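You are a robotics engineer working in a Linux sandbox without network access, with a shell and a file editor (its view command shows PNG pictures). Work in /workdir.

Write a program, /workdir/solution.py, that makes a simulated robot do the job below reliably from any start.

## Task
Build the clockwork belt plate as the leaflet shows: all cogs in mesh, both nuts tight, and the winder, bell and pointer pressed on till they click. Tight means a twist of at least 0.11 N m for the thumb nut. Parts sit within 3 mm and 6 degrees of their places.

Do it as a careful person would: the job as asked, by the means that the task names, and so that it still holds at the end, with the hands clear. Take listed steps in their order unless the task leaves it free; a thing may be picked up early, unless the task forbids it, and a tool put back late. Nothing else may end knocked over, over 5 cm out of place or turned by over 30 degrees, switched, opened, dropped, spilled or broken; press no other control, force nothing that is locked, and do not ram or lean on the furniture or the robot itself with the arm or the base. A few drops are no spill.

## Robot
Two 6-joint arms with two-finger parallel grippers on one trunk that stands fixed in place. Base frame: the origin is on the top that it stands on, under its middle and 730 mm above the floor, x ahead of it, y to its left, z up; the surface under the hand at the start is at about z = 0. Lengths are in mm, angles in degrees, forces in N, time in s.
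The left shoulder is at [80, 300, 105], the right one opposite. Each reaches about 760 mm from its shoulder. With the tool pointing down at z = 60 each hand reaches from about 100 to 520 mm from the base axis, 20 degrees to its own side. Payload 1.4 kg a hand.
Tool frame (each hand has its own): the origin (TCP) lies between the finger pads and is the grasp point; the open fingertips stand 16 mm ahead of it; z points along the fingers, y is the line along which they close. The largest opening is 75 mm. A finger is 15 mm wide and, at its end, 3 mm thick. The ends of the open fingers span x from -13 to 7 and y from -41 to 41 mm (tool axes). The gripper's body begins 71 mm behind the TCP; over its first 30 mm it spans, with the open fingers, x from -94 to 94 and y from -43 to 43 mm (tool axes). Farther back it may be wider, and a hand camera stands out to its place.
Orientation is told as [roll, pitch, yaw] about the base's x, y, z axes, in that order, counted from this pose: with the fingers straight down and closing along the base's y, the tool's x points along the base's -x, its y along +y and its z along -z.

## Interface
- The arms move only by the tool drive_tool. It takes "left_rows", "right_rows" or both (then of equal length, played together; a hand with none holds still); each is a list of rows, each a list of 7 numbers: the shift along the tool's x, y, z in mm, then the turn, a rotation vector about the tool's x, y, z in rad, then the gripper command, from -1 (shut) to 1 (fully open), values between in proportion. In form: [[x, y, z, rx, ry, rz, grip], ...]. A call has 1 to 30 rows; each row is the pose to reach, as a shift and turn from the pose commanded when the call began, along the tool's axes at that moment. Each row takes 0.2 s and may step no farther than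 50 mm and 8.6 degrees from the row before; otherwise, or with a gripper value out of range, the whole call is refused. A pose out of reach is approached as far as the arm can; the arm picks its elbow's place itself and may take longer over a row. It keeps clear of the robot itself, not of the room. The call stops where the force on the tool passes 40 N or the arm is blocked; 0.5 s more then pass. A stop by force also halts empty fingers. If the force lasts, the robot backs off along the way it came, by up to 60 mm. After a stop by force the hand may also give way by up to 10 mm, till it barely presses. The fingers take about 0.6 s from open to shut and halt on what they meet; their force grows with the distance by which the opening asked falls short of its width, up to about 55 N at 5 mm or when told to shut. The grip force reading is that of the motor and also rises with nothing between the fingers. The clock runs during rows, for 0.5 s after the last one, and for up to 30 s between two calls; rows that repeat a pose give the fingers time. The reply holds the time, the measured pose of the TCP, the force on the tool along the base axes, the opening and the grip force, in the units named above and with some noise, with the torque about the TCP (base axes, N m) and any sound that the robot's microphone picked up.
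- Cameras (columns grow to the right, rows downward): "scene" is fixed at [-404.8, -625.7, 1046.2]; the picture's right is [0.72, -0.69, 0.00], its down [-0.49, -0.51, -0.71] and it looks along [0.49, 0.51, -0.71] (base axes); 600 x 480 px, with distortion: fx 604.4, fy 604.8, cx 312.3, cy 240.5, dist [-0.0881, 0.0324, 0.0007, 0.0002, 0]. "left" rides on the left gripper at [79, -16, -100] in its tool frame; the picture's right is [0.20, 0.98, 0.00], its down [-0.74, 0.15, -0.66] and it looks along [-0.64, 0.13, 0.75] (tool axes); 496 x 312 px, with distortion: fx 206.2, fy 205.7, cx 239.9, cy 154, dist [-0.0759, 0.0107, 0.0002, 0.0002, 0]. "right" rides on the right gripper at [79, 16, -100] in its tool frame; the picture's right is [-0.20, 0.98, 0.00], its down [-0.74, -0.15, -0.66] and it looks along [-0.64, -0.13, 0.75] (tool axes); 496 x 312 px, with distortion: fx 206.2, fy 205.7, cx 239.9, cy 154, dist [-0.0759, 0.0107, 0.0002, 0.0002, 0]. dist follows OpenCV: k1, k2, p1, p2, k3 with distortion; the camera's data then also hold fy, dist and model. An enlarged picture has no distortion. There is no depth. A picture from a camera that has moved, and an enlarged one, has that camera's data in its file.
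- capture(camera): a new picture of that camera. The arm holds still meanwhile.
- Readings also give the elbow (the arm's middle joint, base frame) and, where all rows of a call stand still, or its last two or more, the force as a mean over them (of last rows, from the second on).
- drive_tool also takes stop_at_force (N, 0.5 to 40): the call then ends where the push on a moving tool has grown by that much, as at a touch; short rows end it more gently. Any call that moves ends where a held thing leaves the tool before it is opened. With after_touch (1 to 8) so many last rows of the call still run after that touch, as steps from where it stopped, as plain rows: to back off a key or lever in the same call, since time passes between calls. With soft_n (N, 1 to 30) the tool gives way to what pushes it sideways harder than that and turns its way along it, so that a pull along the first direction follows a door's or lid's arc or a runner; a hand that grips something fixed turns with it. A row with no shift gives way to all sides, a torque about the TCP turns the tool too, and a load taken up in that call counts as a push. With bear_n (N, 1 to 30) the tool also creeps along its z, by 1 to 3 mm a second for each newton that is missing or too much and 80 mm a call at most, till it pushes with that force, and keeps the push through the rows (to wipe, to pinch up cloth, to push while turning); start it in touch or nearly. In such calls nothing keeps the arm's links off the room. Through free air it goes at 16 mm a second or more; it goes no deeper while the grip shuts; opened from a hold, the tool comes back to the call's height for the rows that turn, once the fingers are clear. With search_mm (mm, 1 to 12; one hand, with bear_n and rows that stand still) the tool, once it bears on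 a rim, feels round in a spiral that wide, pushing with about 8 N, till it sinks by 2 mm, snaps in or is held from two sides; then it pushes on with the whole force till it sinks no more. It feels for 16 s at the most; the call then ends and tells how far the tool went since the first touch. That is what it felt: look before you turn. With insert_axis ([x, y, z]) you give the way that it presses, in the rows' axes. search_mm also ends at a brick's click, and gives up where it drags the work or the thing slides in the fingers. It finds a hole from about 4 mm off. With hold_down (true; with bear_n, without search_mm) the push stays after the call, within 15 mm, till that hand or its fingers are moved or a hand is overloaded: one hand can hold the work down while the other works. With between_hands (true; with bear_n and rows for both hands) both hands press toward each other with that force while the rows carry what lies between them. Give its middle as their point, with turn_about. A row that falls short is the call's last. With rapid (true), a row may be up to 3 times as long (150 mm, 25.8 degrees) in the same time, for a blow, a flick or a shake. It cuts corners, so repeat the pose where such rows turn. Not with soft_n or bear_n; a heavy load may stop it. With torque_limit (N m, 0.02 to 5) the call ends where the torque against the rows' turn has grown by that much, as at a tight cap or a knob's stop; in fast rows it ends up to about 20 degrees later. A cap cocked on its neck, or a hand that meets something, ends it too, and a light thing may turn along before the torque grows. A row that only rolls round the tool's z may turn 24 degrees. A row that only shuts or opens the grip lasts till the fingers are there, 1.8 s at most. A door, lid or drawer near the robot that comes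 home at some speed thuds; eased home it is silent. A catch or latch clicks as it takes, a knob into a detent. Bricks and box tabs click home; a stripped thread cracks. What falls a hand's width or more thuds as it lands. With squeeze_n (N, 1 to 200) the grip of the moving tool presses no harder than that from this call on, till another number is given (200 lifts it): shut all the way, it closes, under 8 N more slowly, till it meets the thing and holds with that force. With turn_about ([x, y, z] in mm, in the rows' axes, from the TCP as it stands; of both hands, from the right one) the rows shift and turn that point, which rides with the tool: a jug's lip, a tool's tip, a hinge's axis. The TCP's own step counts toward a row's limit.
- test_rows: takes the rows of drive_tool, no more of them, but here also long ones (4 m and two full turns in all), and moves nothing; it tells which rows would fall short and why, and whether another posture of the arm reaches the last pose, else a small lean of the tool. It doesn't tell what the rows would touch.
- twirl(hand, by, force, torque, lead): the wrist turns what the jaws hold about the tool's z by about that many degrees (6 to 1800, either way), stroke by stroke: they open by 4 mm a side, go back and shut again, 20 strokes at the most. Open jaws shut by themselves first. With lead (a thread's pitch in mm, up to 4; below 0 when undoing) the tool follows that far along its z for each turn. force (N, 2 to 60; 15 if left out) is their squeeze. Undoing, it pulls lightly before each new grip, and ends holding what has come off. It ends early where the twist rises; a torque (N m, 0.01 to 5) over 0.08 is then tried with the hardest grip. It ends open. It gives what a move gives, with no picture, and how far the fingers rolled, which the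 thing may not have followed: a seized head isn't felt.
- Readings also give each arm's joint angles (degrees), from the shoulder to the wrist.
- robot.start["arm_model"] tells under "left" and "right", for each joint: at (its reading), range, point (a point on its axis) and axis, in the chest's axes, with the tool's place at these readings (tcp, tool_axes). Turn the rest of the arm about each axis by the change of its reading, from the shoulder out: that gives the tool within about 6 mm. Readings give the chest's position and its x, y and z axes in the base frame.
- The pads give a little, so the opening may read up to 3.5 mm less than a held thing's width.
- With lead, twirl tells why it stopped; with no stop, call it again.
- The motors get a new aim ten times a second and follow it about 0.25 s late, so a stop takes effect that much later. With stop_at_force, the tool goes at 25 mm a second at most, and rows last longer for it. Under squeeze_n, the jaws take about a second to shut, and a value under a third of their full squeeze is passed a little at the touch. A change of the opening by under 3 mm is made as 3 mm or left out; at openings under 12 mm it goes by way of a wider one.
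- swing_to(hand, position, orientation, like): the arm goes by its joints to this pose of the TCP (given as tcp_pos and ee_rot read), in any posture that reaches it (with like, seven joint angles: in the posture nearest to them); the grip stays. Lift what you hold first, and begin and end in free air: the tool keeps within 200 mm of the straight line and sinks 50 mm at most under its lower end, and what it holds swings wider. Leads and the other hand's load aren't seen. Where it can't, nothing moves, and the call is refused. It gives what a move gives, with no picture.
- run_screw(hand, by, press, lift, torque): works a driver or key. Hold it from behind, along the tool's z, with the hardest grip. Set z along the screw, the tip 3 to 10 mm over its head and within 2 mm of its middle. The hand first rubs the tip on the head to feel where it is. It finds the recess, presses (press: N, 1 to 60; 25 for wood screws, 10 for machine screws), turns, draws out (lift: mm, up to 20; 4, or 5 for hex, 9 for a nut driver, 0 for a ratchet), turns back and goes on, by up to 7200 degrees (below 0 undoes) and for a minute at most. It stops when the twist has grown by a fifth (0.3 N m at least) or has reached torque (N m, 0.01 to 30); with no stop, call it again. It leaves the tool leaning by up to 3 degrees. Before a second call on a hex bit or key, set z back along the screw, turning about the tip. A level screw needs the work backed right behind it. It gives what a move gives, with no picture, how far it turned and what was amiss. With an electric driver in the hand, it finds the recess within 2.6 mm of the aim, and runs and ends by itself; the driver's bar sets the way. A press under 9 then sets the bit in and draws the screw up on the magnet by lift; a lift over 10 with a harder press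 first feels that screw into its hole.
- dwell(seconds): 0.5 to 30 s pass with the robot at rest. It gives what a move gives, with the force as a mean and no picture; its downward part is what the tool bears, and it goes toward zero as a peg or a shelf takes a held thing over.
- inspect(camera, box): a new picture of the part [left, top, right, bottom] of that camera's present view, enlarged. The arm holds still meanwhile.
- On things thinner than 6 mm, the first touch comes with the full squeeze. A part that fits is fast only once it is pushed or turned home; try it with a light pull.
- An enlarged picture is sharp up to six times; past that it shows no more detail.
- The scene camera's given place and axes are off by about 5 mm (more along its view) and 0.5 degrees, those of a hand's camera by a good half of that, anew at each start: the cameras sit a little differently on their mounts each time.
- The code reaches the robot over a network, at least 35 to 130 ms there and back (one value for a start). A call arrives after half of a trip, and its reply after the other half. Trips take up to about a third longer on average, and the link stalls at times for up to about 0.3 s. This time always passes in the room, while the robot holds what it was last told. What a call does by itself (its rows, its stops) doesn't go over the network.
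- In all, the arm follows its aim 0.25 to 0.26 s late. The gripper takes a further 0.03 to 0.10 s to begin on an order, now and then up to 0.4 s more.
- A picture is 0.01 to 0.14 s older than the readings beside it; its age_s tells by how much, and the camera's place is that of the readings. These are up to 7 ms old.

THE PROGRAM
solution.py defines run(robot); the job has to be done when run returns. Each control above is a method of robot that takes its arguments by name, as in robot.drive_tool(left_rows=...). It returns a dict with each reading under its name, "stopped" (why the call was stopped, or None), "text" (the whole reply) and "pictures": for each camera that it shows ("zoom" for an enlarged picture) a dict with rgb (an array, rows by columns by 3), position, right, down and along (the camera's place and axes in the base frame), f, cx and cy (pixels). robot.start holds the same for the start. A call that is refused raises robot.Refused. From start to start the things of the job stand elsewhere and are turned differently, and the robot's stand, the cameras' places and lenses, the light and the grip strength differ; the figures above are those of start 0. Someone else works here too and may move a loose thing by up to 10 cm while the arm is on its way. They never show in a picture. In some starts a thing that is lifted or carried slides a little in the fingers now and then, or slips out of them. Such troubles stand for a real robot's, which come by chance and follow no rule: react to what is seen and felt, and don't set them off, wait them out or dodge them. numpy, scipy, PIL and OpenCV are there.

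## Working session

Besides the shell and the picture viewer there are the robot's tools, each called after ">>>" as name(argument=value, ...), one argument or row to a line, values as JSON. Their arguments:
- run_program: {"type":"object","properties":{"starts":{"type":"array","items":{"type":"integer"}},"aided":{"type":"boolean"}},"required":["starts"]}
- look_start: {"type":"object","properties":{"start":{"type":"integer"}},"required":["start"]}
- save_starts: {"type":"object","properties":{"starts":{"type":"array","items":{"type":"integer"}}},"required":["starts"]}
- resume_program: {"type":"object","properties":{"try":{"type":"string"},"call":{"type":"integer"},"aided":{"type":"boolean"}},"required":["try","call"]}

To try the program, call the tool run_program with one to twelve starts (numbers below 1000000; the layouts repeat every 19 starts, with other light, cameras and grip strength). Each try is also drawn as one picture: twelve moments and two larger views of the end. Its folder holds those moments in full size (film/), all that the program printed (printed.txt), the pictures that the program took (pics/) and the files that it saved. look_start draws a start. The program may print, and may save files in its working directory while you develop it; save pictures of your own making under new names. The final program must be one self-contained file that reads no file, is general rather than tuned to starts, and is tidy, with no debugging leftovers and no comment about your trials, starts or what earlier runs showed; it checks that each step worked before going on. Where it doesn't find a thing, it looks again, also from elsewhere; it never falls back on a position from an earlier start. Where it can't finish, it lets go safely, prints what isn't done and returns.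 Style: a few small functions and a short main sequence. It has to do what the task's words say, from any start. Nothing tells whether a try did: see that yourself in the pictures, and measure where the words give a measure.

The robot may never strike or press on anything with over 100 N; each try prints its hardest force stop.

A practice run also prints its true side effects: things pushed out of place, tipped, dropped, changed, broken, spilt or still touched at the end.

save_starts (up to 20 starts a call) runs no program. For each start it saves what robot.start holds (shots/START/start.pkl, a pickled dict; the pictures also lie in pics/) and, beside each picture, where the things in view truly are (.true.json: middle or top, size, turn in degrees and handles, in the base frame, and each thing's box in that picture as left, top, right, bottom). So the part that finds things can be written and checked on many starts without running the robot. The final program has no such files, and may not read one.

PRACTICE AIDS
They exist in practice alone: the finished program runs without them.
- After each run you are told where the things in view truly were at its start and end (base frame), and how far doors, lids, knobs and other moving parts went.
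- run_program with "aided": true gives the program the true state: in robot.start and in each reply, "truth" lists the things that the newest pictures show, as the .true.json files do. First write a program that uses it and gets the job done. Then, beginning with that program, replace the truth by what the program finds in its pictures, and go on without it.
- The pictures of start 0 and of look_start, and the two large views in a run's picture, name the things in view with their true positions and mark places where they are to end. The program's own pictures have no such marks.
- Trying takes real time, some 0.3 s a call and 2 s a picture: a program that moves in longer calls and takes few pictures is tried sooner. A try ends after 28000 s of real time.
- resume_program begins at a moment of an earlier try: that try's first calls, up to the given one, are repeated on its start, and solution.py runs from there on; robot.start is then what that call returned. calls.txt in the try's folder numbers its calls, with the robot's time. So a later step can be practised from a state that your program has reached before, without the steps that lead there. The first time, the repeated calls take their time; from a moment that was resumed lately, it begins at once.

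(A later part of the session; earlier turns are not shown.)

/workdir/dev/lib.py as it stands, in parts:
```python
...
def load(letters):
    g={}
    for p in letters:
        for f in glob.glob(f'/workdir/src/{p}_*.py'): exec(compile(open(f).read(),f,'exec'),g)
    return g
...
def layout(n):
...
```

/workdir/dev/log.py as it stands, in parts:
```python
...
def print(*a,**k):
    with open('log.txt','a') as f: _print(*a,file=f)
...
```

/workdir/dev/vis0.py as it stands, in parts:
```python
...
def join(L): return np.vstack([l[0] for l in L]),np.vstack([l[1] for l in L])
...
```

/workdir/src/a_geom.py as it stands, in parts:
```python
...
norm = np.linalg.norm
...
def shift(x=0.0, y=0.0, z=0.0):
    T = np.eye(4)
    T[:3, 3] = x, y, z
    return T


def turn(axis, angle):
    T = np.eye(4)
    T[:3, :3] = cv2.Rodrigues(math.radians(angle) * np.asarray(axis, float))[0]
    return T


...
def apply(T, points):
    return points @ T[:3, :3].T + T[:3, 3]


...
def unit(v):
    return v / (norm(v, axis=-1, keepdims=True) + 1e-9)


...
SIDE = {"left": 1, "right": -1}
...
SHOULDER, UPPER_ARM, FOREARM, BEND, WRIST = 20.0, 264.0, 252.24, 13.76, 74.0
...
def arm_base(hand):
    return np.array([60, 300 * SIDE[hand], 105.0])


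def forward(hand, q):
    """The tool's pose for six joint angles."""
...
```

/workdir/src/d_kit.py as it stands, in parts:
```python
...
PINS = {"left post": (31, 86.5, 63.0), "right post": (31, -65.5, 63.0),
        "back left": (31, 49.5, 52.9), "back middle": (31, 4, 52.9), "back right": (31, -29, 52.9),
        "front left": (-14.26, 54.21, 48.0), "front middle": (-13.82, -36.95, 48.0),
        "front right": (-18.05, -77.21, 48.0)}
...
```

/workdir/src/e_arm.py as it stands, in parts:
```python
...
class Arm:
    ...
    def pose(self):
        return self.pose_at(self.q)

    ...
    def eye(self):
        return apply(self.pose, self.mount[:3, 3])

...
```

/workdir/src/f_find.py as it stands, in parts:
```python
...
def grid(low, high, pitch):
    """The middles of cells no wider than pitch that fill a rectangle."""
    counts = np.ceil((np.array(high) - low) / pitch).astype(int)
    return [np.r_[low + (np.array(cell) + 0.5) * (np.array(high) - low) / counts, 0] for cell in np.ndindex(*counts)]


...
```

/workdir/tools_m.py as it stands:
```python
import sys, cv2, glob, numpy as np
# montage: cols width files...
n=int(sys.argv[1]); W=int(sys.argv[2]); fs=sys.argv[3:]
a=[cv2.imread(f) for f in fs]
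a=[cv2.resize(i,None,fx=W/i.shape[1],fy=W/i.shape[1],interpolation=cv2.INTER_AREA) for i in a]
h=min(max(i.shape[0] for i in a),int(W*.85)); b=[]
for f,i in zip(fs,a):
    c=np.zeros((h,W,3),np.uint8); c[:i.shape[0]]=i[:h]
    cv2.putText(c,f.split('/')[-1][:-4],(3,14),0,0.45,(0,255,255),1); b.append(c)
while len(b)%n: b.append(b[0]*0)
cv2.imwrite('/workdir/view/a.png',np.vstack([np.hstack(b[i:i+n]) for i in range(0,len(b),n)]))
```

```bash
cd /workdir; for s in 0 6 18 4 16; do echo "### $s"; grep -E "TRIAL|^    !|FAILED|truth" runs/027_start$s/log.txt | sed 's/np.float64//g; s/  */ /g' | cut -c1-330 | grep -v "swing_to" | head -34; done | cut -c1-300
```

```text
### 0
 truth [('belt plate', [317.0, 50.0, 36.0], -90.0, 0)]
 ! 61 drive_tool None ['the left tool went since the first touch: [-0.2, 0.0, -0.4]']
TRIAL black pillar (0, 0) 4 5 depth 4.8 -> 44.3 of 43.5 in 19.7 s moved [ 0.29 1.31 -39.81 -0.81 -2.5 -0.75] F [1.3, -2.2, 4.9] vis [43.9 -1.07 0.21 1.02]
 truth [('belt plate', [317.0, 50.0, 36.0], -90.0, 0), ('black pillar', [275.0, 367.0, 23.0], -168.0, 0), ('black pillar', [350.0, 136.0, 33.0], -119.0, 2)]
 ! 74 drive_tool None ['the left tool went since the first touch: [-0.1, 0.0, -0.2]']
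TRIAL black pillar (2.5, 0) 4 5 depth 4.5 -> 43.6 of 43.5 in 20.0 s moved [ -0.01 1.36 -39.4 -0.52 -2.5 -0.72] F [1.6, -2.2, 4.1] vis [43.88 -0.98 0.23 0.72]
 truth [('belt plate', [319.0, 50.0, 36.0], -91.0, 0), ('black pillar', [275.0, 367.0, 23.0], -168.0, 0), ('black pillar', [353.0, 135.0, 33.0], -119.0, 2)]
 ! 86 drive_tool None ['the left tool went since the first touch: [-0.2, -0.1, -0.3]']
TRIAL black pillar (-2.5, 0) 4 5 depth 3.1 -> 44.0 of 43.5 in 19.7 s moved [ 0.23 0.9 -41.24 -0.72 -2.71 -0.45] F [3.0, -2.6, 4.3] vis [43.87 -0.6 0.21 0.53]
 truth [('belt plate', [320.0, 49.0, 36.0], -91.0, 0), ('black pillar', [275.0, 367.0, 23.0], -168.0, 0), ('black pillar', [355.0, 134.0, 33.0], -119.0, 2)]
 ! 98 drive_tool None ['the left tool went since the first touch: [-2.9, 0.5, -0.7]']
TRIAL black pillar (0, 3) 4 5 depth 0.4 -> 0.5 of 43.5 in 16.7 s moved [-2.48 2.67 -0.45 -0.03 -3.59 -0.72] F [0.6, -2.1, 3.2] vis [1.47 2.73 2.76 3.49]
 truth [('belt plate', [321.0, 49.0, 36.0], -92.0, 0), ('black pillar', [275.0, 367.0, 23.0], -168.0, 0), ('black pillar', [355.0, 137.0, 77.0], -120.0, 5)]
 ! 110 drive_tool None ['the left tool went since the first touch: [-0.1, -0.1, -0.2]']
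TRIAL black pillar (0, 0) 4 5 depth 3.9 -> 43.6 of 43.5 in 19.8 s moved [ 0.39 1.74 -39.97 -0.63 -2.11 -0.58] F [2.4, -2.0, 4.6] vis [43.88 0.18 0.11 0.34]
 truth [('belt plate', [321.0, 48.0, 36.0], -92.0, 0), ('black pillar', [275.0, 367.0, 23.0], -168.0, 0), ('black pillar', [357.0, 133.0, 33.0], -119.0, 2)]
 ! 118 drive_tool stopped in row 18 (left hand): the arm was blocked (arm near the robot's body); the commanded pose is now the measured one ['stops so far: 1', "stopped in row 18 (left hand): the arm was blocked (arm near the robot's body); the commanded pose is now the measured one"]
FAILED thumb nut t, *across, end, q])
 ! 120 drive_tool None ['stops so far: 1']
 ! 121 drive_tool None ['stops so far: 1']
 ! 122 drive_tool None ['stops so far: 1']
 ! 123 drive_tool None ['stops so far: 1']
 ! 124 drive_tool None ['stops so far: 1']
 ! 125 drive_tool None ['stops so far: 1']
 ! 129 drive_tool None ['stops so far: 1']
 ! 133 drive_tool None ['stops so far: 1']
 ! 137 drive_tool None ['stops so far: 1']
 ! 139 drive_tool None ['stops so far: 1']
 ! 142 drive_tool None ['stops so far: 1']
 ! 145 drive_tool None ['stops so far: 1']
 ! 146 drive_tool None ['stops so far: 1']
 ! 147 drive_tool None ['stops so far: 1']
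 ! 148 drive_tool None ['stops so far: 1']
 ! 149 drive_tool None ['stops so far: 1']
### 6
 truth [('belt plate', [317.0, -50.0, 36.0], -90.0, 0)]
 ! 80 drive_tool None ['the right tool went since the first touch: [-5.6, 0.3, -1.1]']
TRIAL butterfly winder (0, 0) 4 5 depth 2.2 -> 9.6 of 10.0 in 18.0 s moved [-6.83 0.57 -8.9 -0.55 5.6 0.88] F [2.9, -3.7, 3.5] vis [9.07 0.55 0.16 1.45]
 truth [('belt plate', [315.0, -49.0, 36.0], -87.0, 0), ('butterfly winder', [299.0, 4.0, 56.0], 74.0, 1)]
 ! 98 drive_tool stopped in row 3 (right hand): it sank and bears again, or is held from two sides; the commanded pose is now the measured one ['the right tool went since the first touch: [5.2, 2.1, -9.2]', 'stopped in row 3 (right hand): it sank and bears again, or is held from two sides; the comma
TRIAL butterfly winder (2.5, 0) 4 5 depth -2.6 -> 6.8 of 10.0 in 12.3 s moved [ 7.01 1.45 -9.44 2.97 -0.1 0.5 ] F [-0.2, -1.0, 2.4] vis [ -7.53 -19.33 2.53 2.03]
 truth [('belt plate', [315.0, -49.0, 36.0], -87.0, 0), ('butterfly winder', [308.0, 8.0, 55.0], 81.0, 2)]
 ! 116 drive_tool stopped in row 3 (right hand): it sank and bears again, or is held from two sides; the commanded pose is now the measured one ['the right tool went since the first touch: [-6.6, 18.3, -6.7]', 'stopped in row 3 (right hand): it sank and bears again, or is held from two sides; the co
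TRIAL butterfly winder (-2.5, 0) 4 5 depth 0.6 -> 13.3 of 10.0 in 17.8 s moved [ -5.11 18.4 -13.44 3.18 2.5 -2.1 ] F [0.5, -1.0, 0.2] vis [17.95 5.24 15.85 2.69]
 truth [('belt plate', [313.0, -45.0, 36.0], -86.0, 0), ('butterfly winder', [293.0, 24.0, 52.0], 82.0, 3)]
 ! 132 drive_tool stopped in row 3 (right hand): it sank and bears again, or is held from two sides; the commanded pose is now the measured one ['the right tool went since the first touch: [-1.7, -0.7, -8.3]', 'stopped in row 3 (right hand): it sank and bears again, or is held from two sides; the co
TRIAL butterfly winder (0, 3) 4 5 depth 0.1 -> 8.2 of 10.0 in 17.0 s moved [ 0.54 -1.67 -8.99 4.3 3.14 -1.54] F [-2.0, -0.3, 1.6] vis [8.58 0.73 0.05 3.66]
 truth [('belt plate', [312.0, -40.0, 36.0], -87.0, 0), ('butterfly winder', [296.0, 13.0, 57.0], 84.0, 3)]
 ! 151 drive_tool None ['the right tool went since the first touch: [-2.0, 6.4, 0.1]']
TRIAL butterfly winder (0, 0) 4 5 depth 2.2 -> 8.9 of 10.0 in 18.2 s moved [-0.9 5.36 -7.64 2.75 3.2 -2.94] F [-2.1, -4.3, 6.2] vis [8.35 0.33 0.67 3.56]
 truth [('belt plate', [311.0, -34.0, 36.0], -87.0, 0), ('butterfly winder', [295.0, 20.0, 57.0], 83.0, 3)]
 ! 198 drive_tool None ['the left tool went since the first touch: [0.4, -0.8, 0.2]']
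TRIAL cream collar (0, 0) 4 5 depth 1.4 -> 35.9 of 33.1 in 20.0 s moved [ -1.74 -1.26 -34.42 -0.74 1.24 -0.44] F [0.9, 0.3, 8.6] vis [33.77 11.45 0.11 7.26]
 truth [('belt plate', [312.0, -34.0, 36.0], -87.0, 0), ('cream collar', [345.0, -29.0, 25.0], -53.0, 2)]
 ! 211 drive_tool stopped in row 3 (left hand): it sank and bears again, or is held from two sides; the commanded pose is now the measured one ['the left tool went since the first touch: [-0.3, 0.2, -31.2]', 'stopped in row 3 (left hand): it sank and bears again, or is held from two sides; the comma
TRIAL cream collar (2.5, 0) 4 5 depth 0.2 -> 32.1 of 33.1 in 5.6 s moved [ -0.62 0.62 -31.89 -0.1 -0.4 -0.01] F [0.0, -0.6, 3.2] vis [33.65 11.65 0.09 5.7 ]
 truth [('belt plate', [312.0, -35.0, 36.0], -87.0, 0), ('cream collar', [345.0, -30.0, 25.0], -53.0, 1)]
 ! 223 drive_tool None ['the left tool went since the first touch: [0.3, -0.9, 0.1]']
TRIAL cream collar (-2.5, 0) 4 5 depth 1.4 -> 34.0 of 33.1 in 20.3 s moved [ -0.51 -2.69 -32.58 -0.76 0.73 -0.06] F [0.9, 0.4, 9.9] vis [33.78 10.94 0.06 6.81]
 truth [('belt plate', [313.0, -35.0, 36.0], -87.0, 0), ('cream collar', [346.0, -30.0, 25.0], -52.0, 1)]
 ! 236 drive_tool None ['the left tool went since the first touch: [5.8, -4.0, -2.8]']
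TRIAL cream collar (0, 3) 4 5 depth -0.4 -> 4.0 of 33.1 in 17.6 s moved [ 6.66 -3.02 -4.48 -1.31 -1.07 -0.53] F [-1.5, 2.5, 4.8] vis [ -4.7 -11.05 6.86 2.4 ]
 truth [('belt plate', [313.0, -35.0, 36.0], -87.0, 0), ('cream collar', [356.0, -33.0, 55.0], -51.0, 2)]
 ! 248 drive_tool None ['the left tool went since the first touch: [0.2, -0.7, 0.2]']
TRIAL cream collar (0, 0) 4 5 depth 5.3 -> 34.8 of 33.1 in 19.6 s moved [ -0.96 -2.52 -29.51 -1.01 0.64 -0.26] F [0.4, 0.4, 10.2] vis [33.83 11.47 0.12 7.37]
 truth [('belt plate', [313.0, -36.0, 36.0], -87.0, 0), ('cream collar', [346.0, -31.0, 25.0], -49.0, 2)]
### 18
 truth [('belt plate', [317.0, 100.0, 36.0], -90.0, 0)]
 ! 79 drive_tool None ['the left tool went since the first touch: [-1.1, -5.7, -0.6]']
TRIAL butterfly winder (0, 0) 4 5 depth 1.8 -> 9.0 of 10.0 in 18.2 s moved [-1.91 -6.29 -8.53 0.59 4.88 2.29] F [0.9, 6.5, 4.4] vis [8.88 0.65 0.81 3.24]
 truth [('belt plate', [316.0, 95.0, 36.0], -90.0, 0), ('butterfly winder', [304.0, 148.0, 57.0], 120.0, 3)]
 ! 94 drive_tool stopped in row 3 (left hand): it sank and bears again, or is held from two sides; the commanded pose is now the measured one ['the left tool went since the first touch: [-5.9, -0.7, -8.3]', 'stopped in row 3 (left hand): it sank and bears again, or is held from two sides; the comman
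TRIAL butterfly winder (2.5, 0) 4 5 depth 0.4 -> 7.9 of 10.0 in 8.2 s moved [-5.32 -1.18 -8.26 -1.17 2.94 0.01] F [0.4, -0.2, 1.4] vis [9.21 1.65 0.43 3.92]
 truth [('belt plate', [316.0, 94.0, 36.0], -89.0, 0), ('butterfly winder', [302.0, 147.0, 57.0], 119.0, 4)]
 ! 109 drive_tool None ['the left tool went since the first touch: [-2.9, -8.3, -0.4]']
TRIAL butterfly winder (-2.5, 0) 4 5 depth 1.1 -> 8.5 of 10.0 in 18.4 s moved [-2.39 -9.16 -8.47 0.42 3.91 2.38] F [1.3, 3.3, 4.4] vis [8.94 1.09 0.92 3.72]
 truth [('belt plate', [314.0, 87.0, 36.0], -88.0, 0), ('butterfly winder', [300.0, 139.0, 57.0], 120.0, 4)]
 ! 123 drive_tool stopped in row 3 (left hand): it sank and bears again, or is held from two sides; the commanded pose is now the measured one ['the left tool went since the first touch: [0.0, -2.2, -8.5]', 'stopped in row 3 (left hand): it sank and bears again, or is held from two sides; the comman
TRIAL butterfly winder (0, 3) 4 5 depth 0.4 -> 7.9 of 10.0 in 9.8 s moved [ 0.39 -2.47 -8.52 -1.46 3.44 0.9 ] F [-2.0, -0.3, 2.4] vis [8.61 0.91 0.5 3.81]
 truth [('belt plate', [315.0, 87.0, 36.0], -88.0, 0), ('butterfly winder', [301.0, 140.0, 57.0], 120.0, 4)]
 ! 138 drive_tool None ['the left tool went since the first touch: [-4.1, 5.3, -0.1]']
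TRIAL butterfly winder (0, 0) 4 5 depth 2.9 -> 9.2 of 10.0 in 17.8 s moved [-3.81 6.17 -7.33 -4.7 3.7 0.61] F [0.6, -3.3, 4.0] vis [8.9 1.17 0.1 4.08]
 truth [('belt plate', [315.0, 92.0, 36.0], -87.0, 0), ('butterfly winder', [299.0, 145.0, 57.0], 117.0, 4)]
 ! 165 drive_tool None ['the left tool went since the first touch: [-2.0, -3.1, 0.0]']
TRIAL cream collar (0, 0) 4 5 depth -0.9 -> -1.0 of 33.1 in 16.8 s moved [-0.86 -0.44 -0.23 1.2 -3.77 -0.74] F [-0.7, -3.1, 3.5] vis [-1.82 0.63 3.32 5.17]
 truth [('belt plate', [315.0, 92.0, 36.0], -87.0, 0), ('cream collar', [349.0, 93.0, 59.0], -45.0, 7)]
 ! 179 drive_tool None ['the left tool went since the first touch: [-2.5, -1.0, -0.2]']
TRIAL cream collar (2.5, 0) 4 5 depth 1.8 -> 26.9 of 33.1 in 18.8 s moved [ -3.36 0.43 -25. -1.87 -3.2 -0.32] F [2.2, -1.7, 5.1] vis the cream collar is not seen in the hand
 truth [('belt plate', [315.0, 91.0, 36.0], -87.0, 0), ('cream collar', [357.0, 91.0, 25.0], -47.0, 3)]
 ! 190 drive_tool None ['the left tool went since the first touch: [-0.3, -0.2, -0.2]']
TRIAL cream collar (-2.5, 0) 4 5 depth 2.3 -> 31.2 of 33.1 in 19.0 s moved [ 0.04 1.41 -29.27 -1.28 -3.25 -0.69] F [2.3, -1.5, 4.7] vis the cream collar is not seen in the hand
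 truth [('belt plate', [316.0, 91.0, 36.0], -87.0, 0), ('cream collar', [348.0, 96.0, 26.0], -47.0, 6)]
 ! 202 drive_tool None ['the left tool went since the first touch: [-2.3, -1.0, -0.4]']
TRIAL cream collar (0, 3) 4 5 depth -1.6 -> -1.4 of 33.1 in 16.8 s moved [-1.08 1.48 -0.55 1.06 -3.42 -0.71] F [0.9, -3.1, 4.7] vis [-1.04 2.97 0.13 4.68]
 truth [('belt plate', [314.0, 92.0, 36.0], -86.0, 0), ('cream collar', [349.0, 97.0, 58.0], -48.0, 7)]
 ! 216 drive_tool None ['the left tool went since the first touch: [-1.4, -2.6, 0.1]']
TRIAL cream collar (0, 0) 4 5 depth -1.3 -> -1.8 of 33.1 in 16.8 s moved [ 0.01 0.13 0.07 1.8 -3.19 -0.91] F [1.1, -3.5, 5.0] vis [-2.5 2.03 3.56 6.57]
 truth [('belt plate', [315.0, 92.0, 36.0], -86.0, 0), ('cream collar', [349.0, 93.0, 59.0], -48.0, 7)]
### 4
 truth [('belt plate', [317.0, 50.0, 36.0], -90.0, 0)]
 ! 56 drive_tool None ['the right tool went since the first touch: [0.6, 0.1, -0.2]']
TRIAL large gold cog (0, 0) 4 5 depth 5.4 -> 28.4 of 28.2 in 19.2 s moved [ 2.92 -1.7 -23.36 -0.45 -3.31 0.18] F [-0.5, 2.6, 6.9] vis [27.89 0.66 0.01 1.6 ]
 truth [('belt plate', [317.0, 50.0, 36.0], -90.0, 0), ('large gold cog', [305.0, 104.0, 29.0], 62.0, 2)]
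 ! 69 drive_tool None ['the right tool went since the first touch: [0.5, -0.1, -0.1]']
TRIAL large gold cog (2.5, 0) 4 5 depth 0.6 -> 28.1 of 28.2 in 19.6 s moved [ 2.4 -2.5 -27.69 -0.5 -1.7 0.29] F [-1.2, 1.8, 6.8] vis [27.91 0.76 0. 1.62]
 truth [('belt plate', [318.0, 51.0, 36.0], -90.0, 0), ('large gold cog', [306.0, 105.0, 29.0], 62.0, 2)]
 ! 82 drive_tool None ['the right tool went since the first touch: [0.5, 0.0, -0.3]']
TRIAL large gold cog (-2.5, 0) 4 5 depth 3.9 -> 29.5 of 28.2 in 19.2 s moved [ 2.91 -2.02 -25.95 -0.45 -3.4 0.46] F [-0.3, 2.7, 6.8] vis [27.8 0.67 0. 2.13]
 truth [('belt plate', [318.0, 51.0, 36.0], -90.0, 0), ('large gold cog', [306.0, 105.0, 29.0], 62.0, 2)]
 ! 95 drive_tool None ['the right tool went since the first touch: [-0.1, 0.8, -0.2]']
TRIAL large gold cog (0, 3) 4 5 depth -0.8 -> -0.2 of 28.2 in 17.4 s moved [ 3.07 -0.9 -1.08 -1.23 -4.31 0.14] F [-1.1, 2.6, 7.1] vis [-1.21 -0.87 4.18 4.8 ]
 truth [('belt plate', [318.0, 52.0, 36.0], -90.0, 0), ('large gold cog', [304.0, 109.0, 58.0], 62.0, 5)]
 ! 107 drive_tool None ['the right tool went since the first touch: [0.4, -0.1, -0.1]']
TRIAL large gold cog (0, 0) 4 5 depth 3.0 -> 27.6 of 28.2 in 19.3 s moved [ 2.17 -1.93 -24.93 -0.37 -3.1 0.37] F [0.3, 2.5, 5.9] vis [27.8 0.68 0. 2.46]
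 truth [('belt plate', [319.0, 52.0, 36.0], -90.0, 0), ('large gold cog', [307.0, 106.0, 29.0], 62.0, 2)]
 ! 155 drive_tool None ['the left tool went since the first touch: [0.5, 0.1, 0.2]']
TRIAL silver bell (0, 0) 4 5 depth 3.8 -> 8.7 of 10.0 in 17.8 s moved [ 2.68 1.36 -4.88 0.49 1.98 -0.32] F [-4.6, 3.0, 4.7] vis [ 7.98 -0.2 0.26 1.96]
 truth [('belt plate', [319.0, 52.0, 36.0], -90.0, 0), ('silver bell', [307.0, 15.0, 49.0], -136.0, 2)]
 ! 173 drive_tool stopped in row 3 (left hand): it sank and bears again, or is held from two sides; the commanded pose is now the measured one ['the left tool went since the first touch: [-1.0, 2.1, -8.6]', 'stopped in row 3 (left hand): it sank and bears again, or is held from two sides; the comman
TRIAL silver bell (2.5, 0) 4 5 depth 0.3 -> 8.6 of 10.0 in 13.1 s moved [ 0.54 3.31 -8.27 0.23 0.59 -0.31] F [0.9, 0.1, 3.8] vis [ 8.25 -0.05 0.27 0.55]
 truth [('belt plate', [319.0, 52.0, 36.0], -90.0, 0), ('silver bell', [307.0, 15.0, 49.0], -136.0, 0)]
 ! 192 drive_tool stopped in row 3 (left hand): it sank and bears again, or is held from two sides; the commanded pose is now the measured one ['the left tool went since the first touch: [2.0, -1.7, -8.5]', 'stopped in row 3 (left hand): it sank and bears again, or is held from two sides; the comman
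TRIAL silver bell (-2.5, 0) 4 5 depth 0.6 -> 8.8 of 10.0 in 12.1 s moved [ 1.72 -1.55 -8.13 -1.6 0.27 0. ] F [-0.3, -0.1, 3.2] vis [8.33 0.24 0.29 1.56]
 truth [('belt plate', [319.0, 52.0, 36.0], -90.0, 0), ('silver bell', [307.0, 15.0, 49.0], -135.0, 1)]
 ! 211 drive_tool stopped in row 3 (left hand): it sank and bears again, or is held from two sides; the commanded pose is now the measured one ['the left tool went since the first touch: [2.1, 5.8, -11.4]', 'stopped in row 3 (left hand): it sank and bears again, or is held from two sides; the comman
TRIAL silver bell (0, 3) 4 5 depth 0.2 -> 11.2 of 10.0 in 16.9 s moved [ 3.3 7.04 -11.08 -1.11 -0.16 -0.3 ] F [0.6, 1.0, 2.3] vis [12.47 1.68 9.16 0.96]
 truth [('belt plate', [319.0, 52.0, 36.0], -90.0, 0), ('silver bell', [311.0, 23.0, 46.0], -135.0, 1)]
 ! 230 drive_tool None ['the left tool went since the first touch: [0.6, 0.1, 0.1]']
TRIAL silver bell (0, 0) 4 5 depth 2.2 -> 9.1 of 10.0 in 17.8 s moved [ 2.48 1.57 -6.88 0.08 1.7 -0.21] F [-4.1, 2.0, 4.6] vis [ 8.03 -0.15 0.23 1.81]
 truth [('belt plate', [319.0, 52.0, 36.0], -90.0, 0), ('silver bell', [307.0, 15.0, 49.0], -133.0, 1)]
 ! 261 drive_tool None ['the right tool went since the first touch: [0.3, 0.1, -0.9]']
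TRIAL thumb nut (-2, 0) 4 5 depth 1.6 -> 7.3 of 10.5 in 17.0 s moved [ 2.67 -1.13 -5.96 -0.4 -3.01 0. ] F [3.2, 2.9, 4.2] vis [ 5.23 -2.02 0.06 0.32]
 truth [('belt plate', [319.0, 52.0, 36.0], -90.0, 0), ('thumb nut', [352.0, -14.0, 64.0], 99.0, 0)]
### 16
 truth [('belt plate', [317.0, 50.0, 36.0], -90.0, 0)]
 ! 67 drive_tool None ['the left tool went since the first touch: [0.7, 0.7, -0.3]']
TRIAL bridge bar (0, 0) 4 5 depth 3.6 -> 44.2 of 15.5 in 19.9 s moved [ 1.07 2.78 -40.62 -0.05 -0.79 0.1 ] F [0.8, -2.1, 7.4] vis [43.89 1.14 0.23 0.15]
 truth [('belt plate', [317.0, 50.0, 36.0], -90.0, 0), ('bridge bar', [350.0, 61.0, 23.0], -90.0, 0)]
 ! 84 drive_tool stopped in row 3 (left hand): it sank and bears again, or is held from two sides; the commanded pose is now the measured one ['the left tool went since the first touch: [2.2, 1.4, -42.0]', 'stopped in row 3 (left hand): it sank and bears again, or is held from two sides; the command
TRIAL bridge bar (2.5, 0) 4 5 depth 0.4 -> 42.5 of 15.5 in 13.9 s moved [ 2.14 1.15 -41.98 0.86 1.13 -0.6 ] F [0.4, -0.2, 2.5] vis [42.06 -0.35 0.6 1.21]
 truth [('belt plate', [319.0, 50.0, 36.0], -89.0, 0), ('bridge bar', [352.0, 60.0, 23.0], -89.0, 2)]
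 ! 100 drive_tool stopped in row 3 (left hand): it sank and bears again, or is held from two sides; the commanded pose is now the measured one ['the left tool went since the first touch: [0.0, -4.7, -41.7]', 'stopped in row 3 (left hand): it sank and bears again, or is held from two sides; the comma
TRIAL bridge bar (-2.5, 0) 4 5 depth 0.8 -> 42.4 of 15.5 in 15.2 s moved [ -0.11 -5.29 -41.26 -1.18 3.63 -0.21] F [-0.1, 0.5, 1.8] vis [41.62 -0.61 0.62 1.57]
 truth [('belt plate', [319.0, 50.0, 36.0], -89.0, 0), ('bridge bar', [351.0, 59.0, 24.0], -89.0, 1)]
 ! 116 drive_tool None ['the left tool went since the first touch: [-1.5, -4.8, 0.0]']
TRIAL bridge bar (0, 3) 4 5 depth 0.9 -> 0.7 of 15.5 in 17.0 s moved [-2.13 -5.72 0.23 -1.95 1. -0.01] F [1.5, -1.3, 8.8] vis [-4.51 -6.04 1.45 2.04]
 truth [('belt plate', [319.0, 50.0, 36.0], -89.0, 0), ('bridge bar', [354.0, 56.0, 66.0], -89.0, 1)]
 ! 132 drive_tool None ['the left tool went since the first touch: [0.5, 0.4, -0.2]']
TRIAL bridge bar (0, 0) 4 5 depth 2.3 -> 44.0 of 15.5 in 19.8 s moved [ 1.66 2.17 -41.72 -0.09 -0.4 -0.1 ] F [-4.0, 1.8, 4.7] vis [43.86 1.09 0.03 1.22]
 truth [('belt plate', [319.0, 50.0, 36.0], -89.0, 0), ('bridge bar', [352.0, 61.0, 23.0], -90.0, 1)]
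 ! 180 drive_tool stopped in row 3 (right hand): it sank and bears again, or is held from two sides; the commanded pose is now the measured one ['the right tool went since the first touch: [-0.2, 0.3, -6.8]', 'stopped in row 3 (right hand): it sank and bears again, or is held from two sides; the com
TRIAL red pointer (0, 0) 4 5 depth 2.2 -> 10.3 of 10.0 in 2.9 s moved [-0.1 1.11 -8.18 0.4 0.11 -0.19] F [0.2, 0.9, 5.3] vis the plate is not seen
 truth [('belt plate', [319.0, 49.0, 36.0], -89.0, 0), ('red pointer', [304.0, -36.0, 46.0], -89.0, 1)]
 ! 195 drive_tool None ['the right tool went since the first touch: [3.5, -3.0, -1.4]']
TRIAL red pointer (2.5, 0) 4 5 depth -0.1 -> 2.8 of 10.0 in 17.4 s moved [ 4.55 -4.79 -2.9 0.19 -0.48 -0.09] F [0.8, 3.3, 6.0] vis [2.38 0.47 0.67 0.76]
 truth [('belt plate', [319.0, 49.0, 36.0], -89.0, 0), ('red pointer', [306.0, -36.0, 53.0], -88.0, 2)]
 ! 210 drive_tool stopped in row 3 (right hand): it sank and bears again, or is held from two sides; the commanded pose is now the measured one ['the right tool went since the first touch: [-0.2, 0.8, -6.7]', 'stopped in row 3 (right hand): it sank and bears again, or is held from two sides; the com
TRIAL red pointer (-2.5, 0) 4 5 depth 0.1 -> 8.8 of 10.0 in 9.1 s moved [ 0.4 1.92 -8.75 0.7 0.43 0.1 ] F [0.6, -0.2, 1.9] vis [ 8.5 -0.5 0.11 1.24]
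 truth [('belt plate', [319.0, 49.0, 36.0], -89.0, 0), ('red pointer', [304.0, -36.0, 46.0], -90.0, 3)]
 ! 224 drive_tool None ['the right tool went since the first touch: [-1.0, -0.4, 0.3]']
TRIAL red pointer (0, 3) 4 5 depth -1.2 -> 9.2 of 10.0 in 18.5 s moved [ 0.18 -0.72 -10.47 0.82 -0.67 -0.16] F [1.6, 2.0, 3.5] vis [ 8.39 -0.41 0.06 1.61]
 truth [('belt plate', [319.0, 48.0, 36.0], -90.0, 0), ('red pointer', [303.0, -37.0, 46.0], -91.0, 3)]
 ! 239 drive_tool None ['the right tool went since the first touch: [-0.2, -0.6, 0.5]']
TRIAL red pointer (0, 0) 4 5 depth 0.2 -> 8.2 of 10.0 in 18.0 s moved [-1.21 -1.09 -8.01 1.32 -0.45 -0.16] F [1.8, 1.5, 2.7] vis [ 8.4 -1.21 0. 2.18]
 truth [('belt plate', [319.0, 48.0, 36.0], -90.0, 0), ('red pointer', [303.0, -37.0, 46.0], -90.0, 3)]
```

```bash
cd /workdir && cat runs/027_start15/log.txt; ls runs/027_start15 runs/027_start15/pics | head -50; python3 tools_m.py 2 800 runs/027_start15/v00*plate.jpg shots/15/pics/000_scene.png
```

```text
Fri Dec 25 13:49:31 2026
    v001_plate 0.13 [ 233.81 -123.92   -4.64    0.03    0.01   11.83] 1028
    v002_plate 0.13 [ 235.04 -123.09   -3.21    0.05   -0.07   11.8 ] 1028
runs/027_start15:
calls.txt
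film
film.png
log.txt
pics
printed.txt
solution.py
v001_plate.jpg
v002_plate.jpg

runs/027_start15/pics:
000_left.json
000_left.png
000_right.json
000_right.png
000_scene.json
000_scene.png
006_zoom.json
006_zoom.png
008_zoom.json
008_zoom.png
009_zoom.json
009_zoom.png
010_zoom.json
010_zoom.png
011_zoom.json
011_zoom.png
012_zoom.json
012_zoom.png
013_zoom.json
013_zoom.png
014_zoom.json
014_zoom.png
015_zoom.json
015_zoom.png
016_zoom.json
016_zoom.png
017_zoom.json
017_zoom.png
018_zoom.json
018_zoom.png
019_zoom.json
019_zoom.png
020_zoom.json
020_zoom.png
021_zoom.json
021_zoom.png
```

View /workdir/view/a.png

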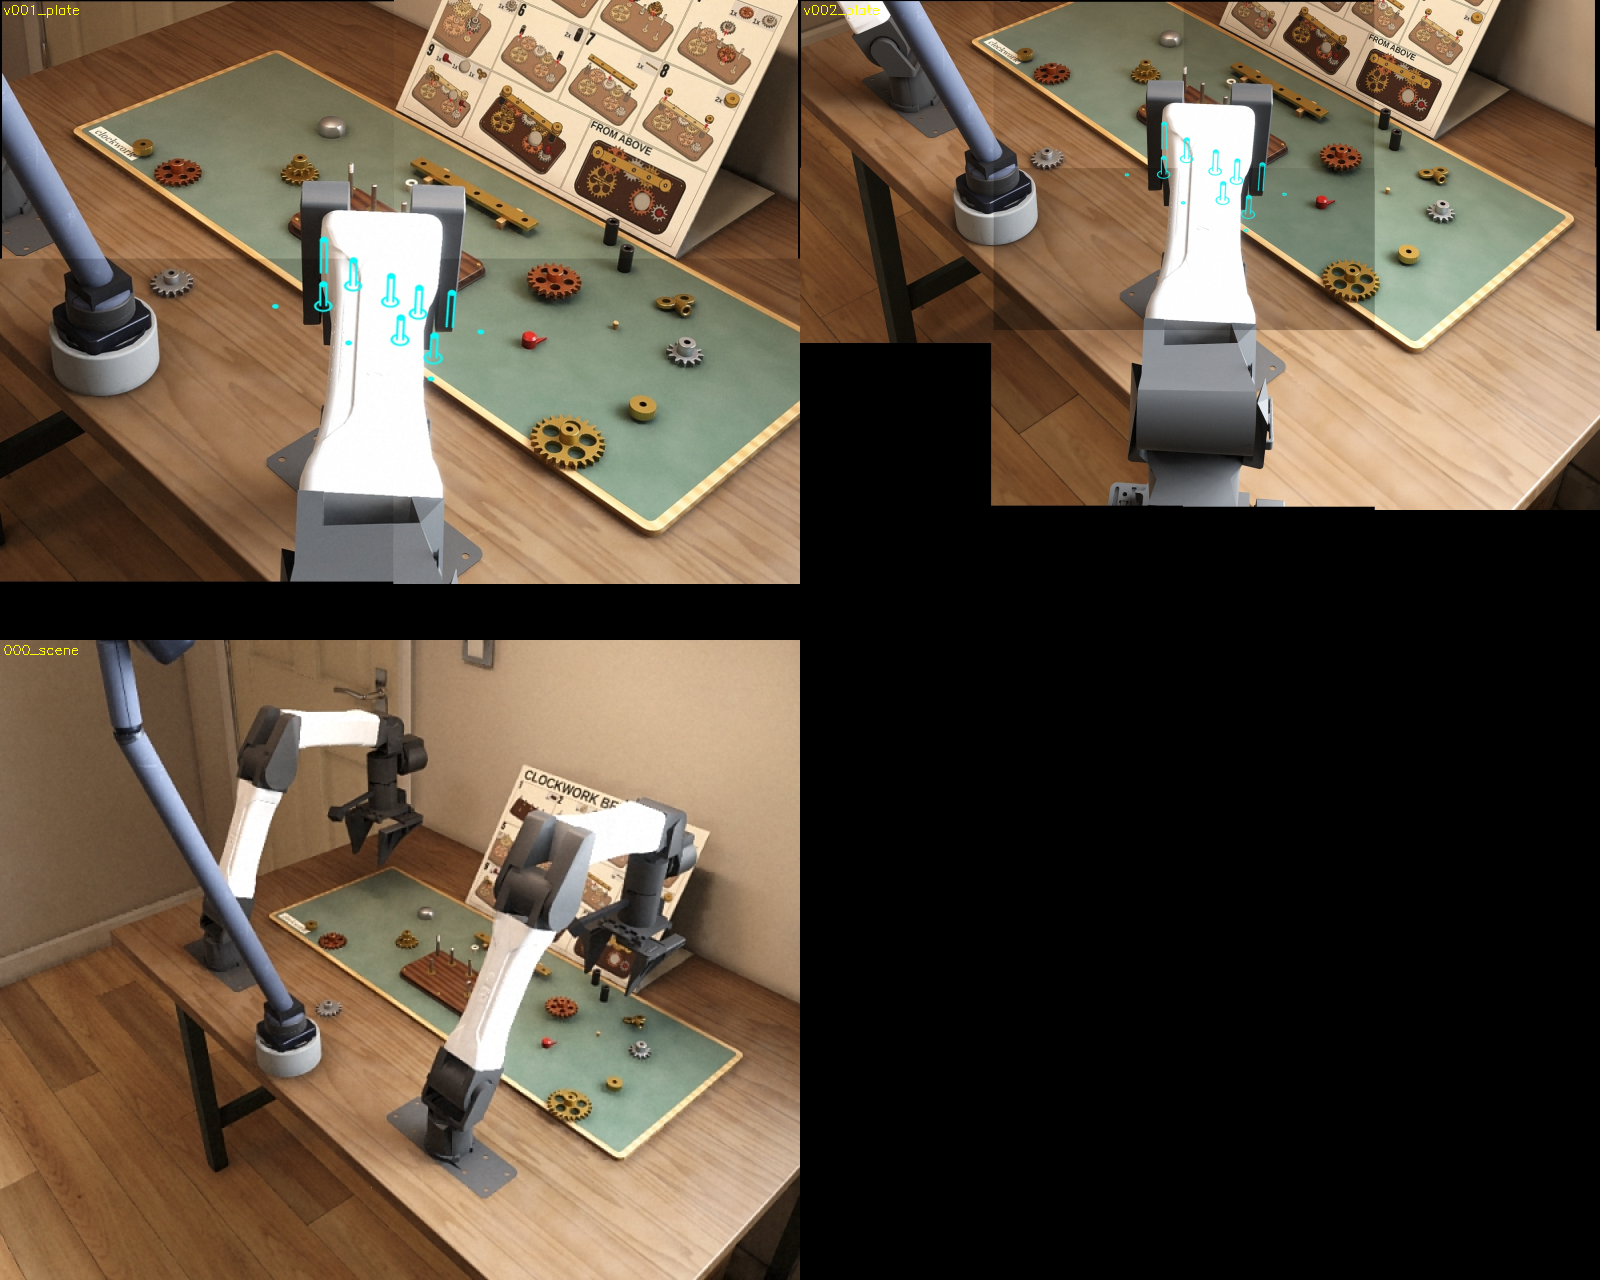

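```bash
cd /workdir && cat > dev/t_park.py <<'EOF'
from lib import *
def rods(hand,q):
    sh=shift(*arm_base(hand))@turn(Z,-SIDE[hand]*q[0])@shift(SHOULDER)@turn(Y,q[1])
    el=apply(sh,UPPER_ARM*Z); T=forward(hand,q); wr=apply(T,np.array([-44,0,-240.])); 
    return [(arm_base(hand)*[1,1,0],sh[:3,3],50),(sh[:3,3],el,42),(el,wr,42),(wr,apply(T,np.array([-44,0,-40.])),60)]
def hidden(eye,P,rs):
    h=np.zeros(len(P),bool); ray=unit(P-eye)
    for a,b,r in rs:
        for c in np.linspace(a,b,12): h|=norm(np.cross(c-eye,ray),axis=1)<r
    return h
for n in range(19):
    s=pickle.load(open(f'/workdir/shots/{n}/start.pkl','rb')); eye=np.array(s['pictures']['scene']['position']); b=layout(n)
    P=np.array([p.pose[:3,3] for p in b.parts if p.pose is not None]); pl=apply(b.plate,np.array([(x,y,30) for x,y,_ in PINS.values()]))
    A=np.array(grid([200,-450],[520,480],20))
    out=[]
    for q in ([-135,25,77,78,90,0],[-100,25,77,78,90,0],[-147,25,77,78,90,0],[-147,45,60,75,90,0],[-135,55,45,80,90,0],[-60,25,77,78,90,0]):
        rs=rods('right',np.array(q,float)); out.append('%2d%% %d/%d'%(100*hidden(eye,A,rs).mean(),hidden(eye,P,rs).sum(),hidden(eye,pl,rs).sum()))
    print(n,eye.round(),' | '.join(out))
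print(forward('right',np.array([-135,55,45,80,90,0.]))[:3,3],forward('right',np.array([-147,45,60,75,90,0.]))[:3,3],forward('right',np.array([-135,25,77,78,90,0.]))[:3,3])
EOF
cd dev && python3 t_park.py; cd ..; for s in 19 21 26 34; do python3 -c "
import json;d=json.load(open('runs/026_start$s/pics/000_scene.json'));print($s%19,d['position'] if 'position' in d else d)"; done; python3 tools_m.py 4 400 shots/{0,2,4,7,9,11,13,17}/pics/000_scene.png
```

```text
0 [-405. -626. 1046.]  0% 0/0 |  7% 0/0 |  0% 0/0 |  0% 0/0 |  0% 0/0 | 16% 1/0
1 [   6.  -28. 1013.]  0% 0/0 |  0% 0/0 |  0% 0/0 |  0% 0/0 |  0% 0/0 |  0% 0/0
2 [  49.  113. 1088.]  0% 0/0 |  0% 0/0 |  0% 0/0 |  0% 0/0 |  0% 0/0 |  0% 0/0
3 [ -76. -341.  849.]  0% 0/0 |  0% 0/0 |  0% 0/0 |  0% 0/0 |  0% 0/0 |  3% 0/0
4 [-258. -681. 1000.]  0% 0/0 |  3% 0/0 |  0% 0/0 |  0% 0/0 |  0% 0/0 | 16% 1/0
5 [-104. -375.  850.]  0% 0/0 |  0% 0/0 |  0% 0/0 |  0% 0/0 |  0% 0/0 |  5% 0/0
6 [-144.  496.  796.]  0% 0/0 |  0% 0/0 |  0% 0/0 |  0% 0/0 |  0% 0/0 |  0% 0/0
7 [-212.  865.  629.]  0% 0/0 |  0% 0/0 |  0% 0/0 |  0% 0/0 |  0% 0/0 |  0% 0/0
8 [ -11.  -84. 1003.]  0% 0/0 |  0% 0/0 |  0% 0/0 |  0% 0/0 |  0% 0/0 |  0% 0/0
9 [  11. -404.  865.]  0% 0/0 |  0% 0/0 |  0% 0/0 |  0% 0/0 |  0% 0/0 |  2% 0/0
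10 [-152. -339.  879.]  0% 0/0 |  0% 0/0 |  0% 0/0 |  0% 0/0 |  0% 0/0 |  4% 0/0
11 [-278. -940. 1327.]  0% 0/0 |  0% 0/0 |  0% 0/0 |  0% 0/0 |  0% 0/0 | 14% 1/0
12 [  14.   -4. 1024.]  0% 0/0 |  0% 0/0 |  0% 0/0 |  0% 0/0 |  0% 0/0 |  0% 0/0
13 [ 25. 379. 927.]  0% 0/0 |  0% 0/0 |  0% 0/0 |  0% 0/0 |  0% 0/0 |  0% 0/0
14 [ -88. -319.  884.]  0% 0/0 |  0% 0/0 |  0% 0/0 |  0% 0/0 |  0% 0/0 |  2% 0/0
15 [-499. -850.  819.] 12% 0/6 | 33% 8/2 | 10% 0/2 |  0% 0/0 |  0% 0/0 | 15% 2/0
16 [ 152.   -9. 1035.]  0% 0/0 |  0% 0/0 |  0% 0/0 |  0% 0/0 |  0% 0/0 |  0% 0/0
17 [-290. -610. 1074.]  0% 0/0 |  2% 0/0 |  0% 0/0 |  0% 0/0 |  0% 0/0 | 12% 1/0
18 [ 100.  -13. 1056.]  0% 0/0 |  0% 0/0 |  0% 0/0 |  0% 0/0 |  0% 0/0 |  0% 0/0
[-253.92 -613.92   32.67] [-287.93 -525.95   45.92] [-180.2  -540.2   111.71]
0 [58.8, -131.7, 1044.0]
2 [-308.8, -419.8, 666.5]
7 [-355.0, -522.5, 561.5]
15 [-131.7, 444.5, 828.1]
```

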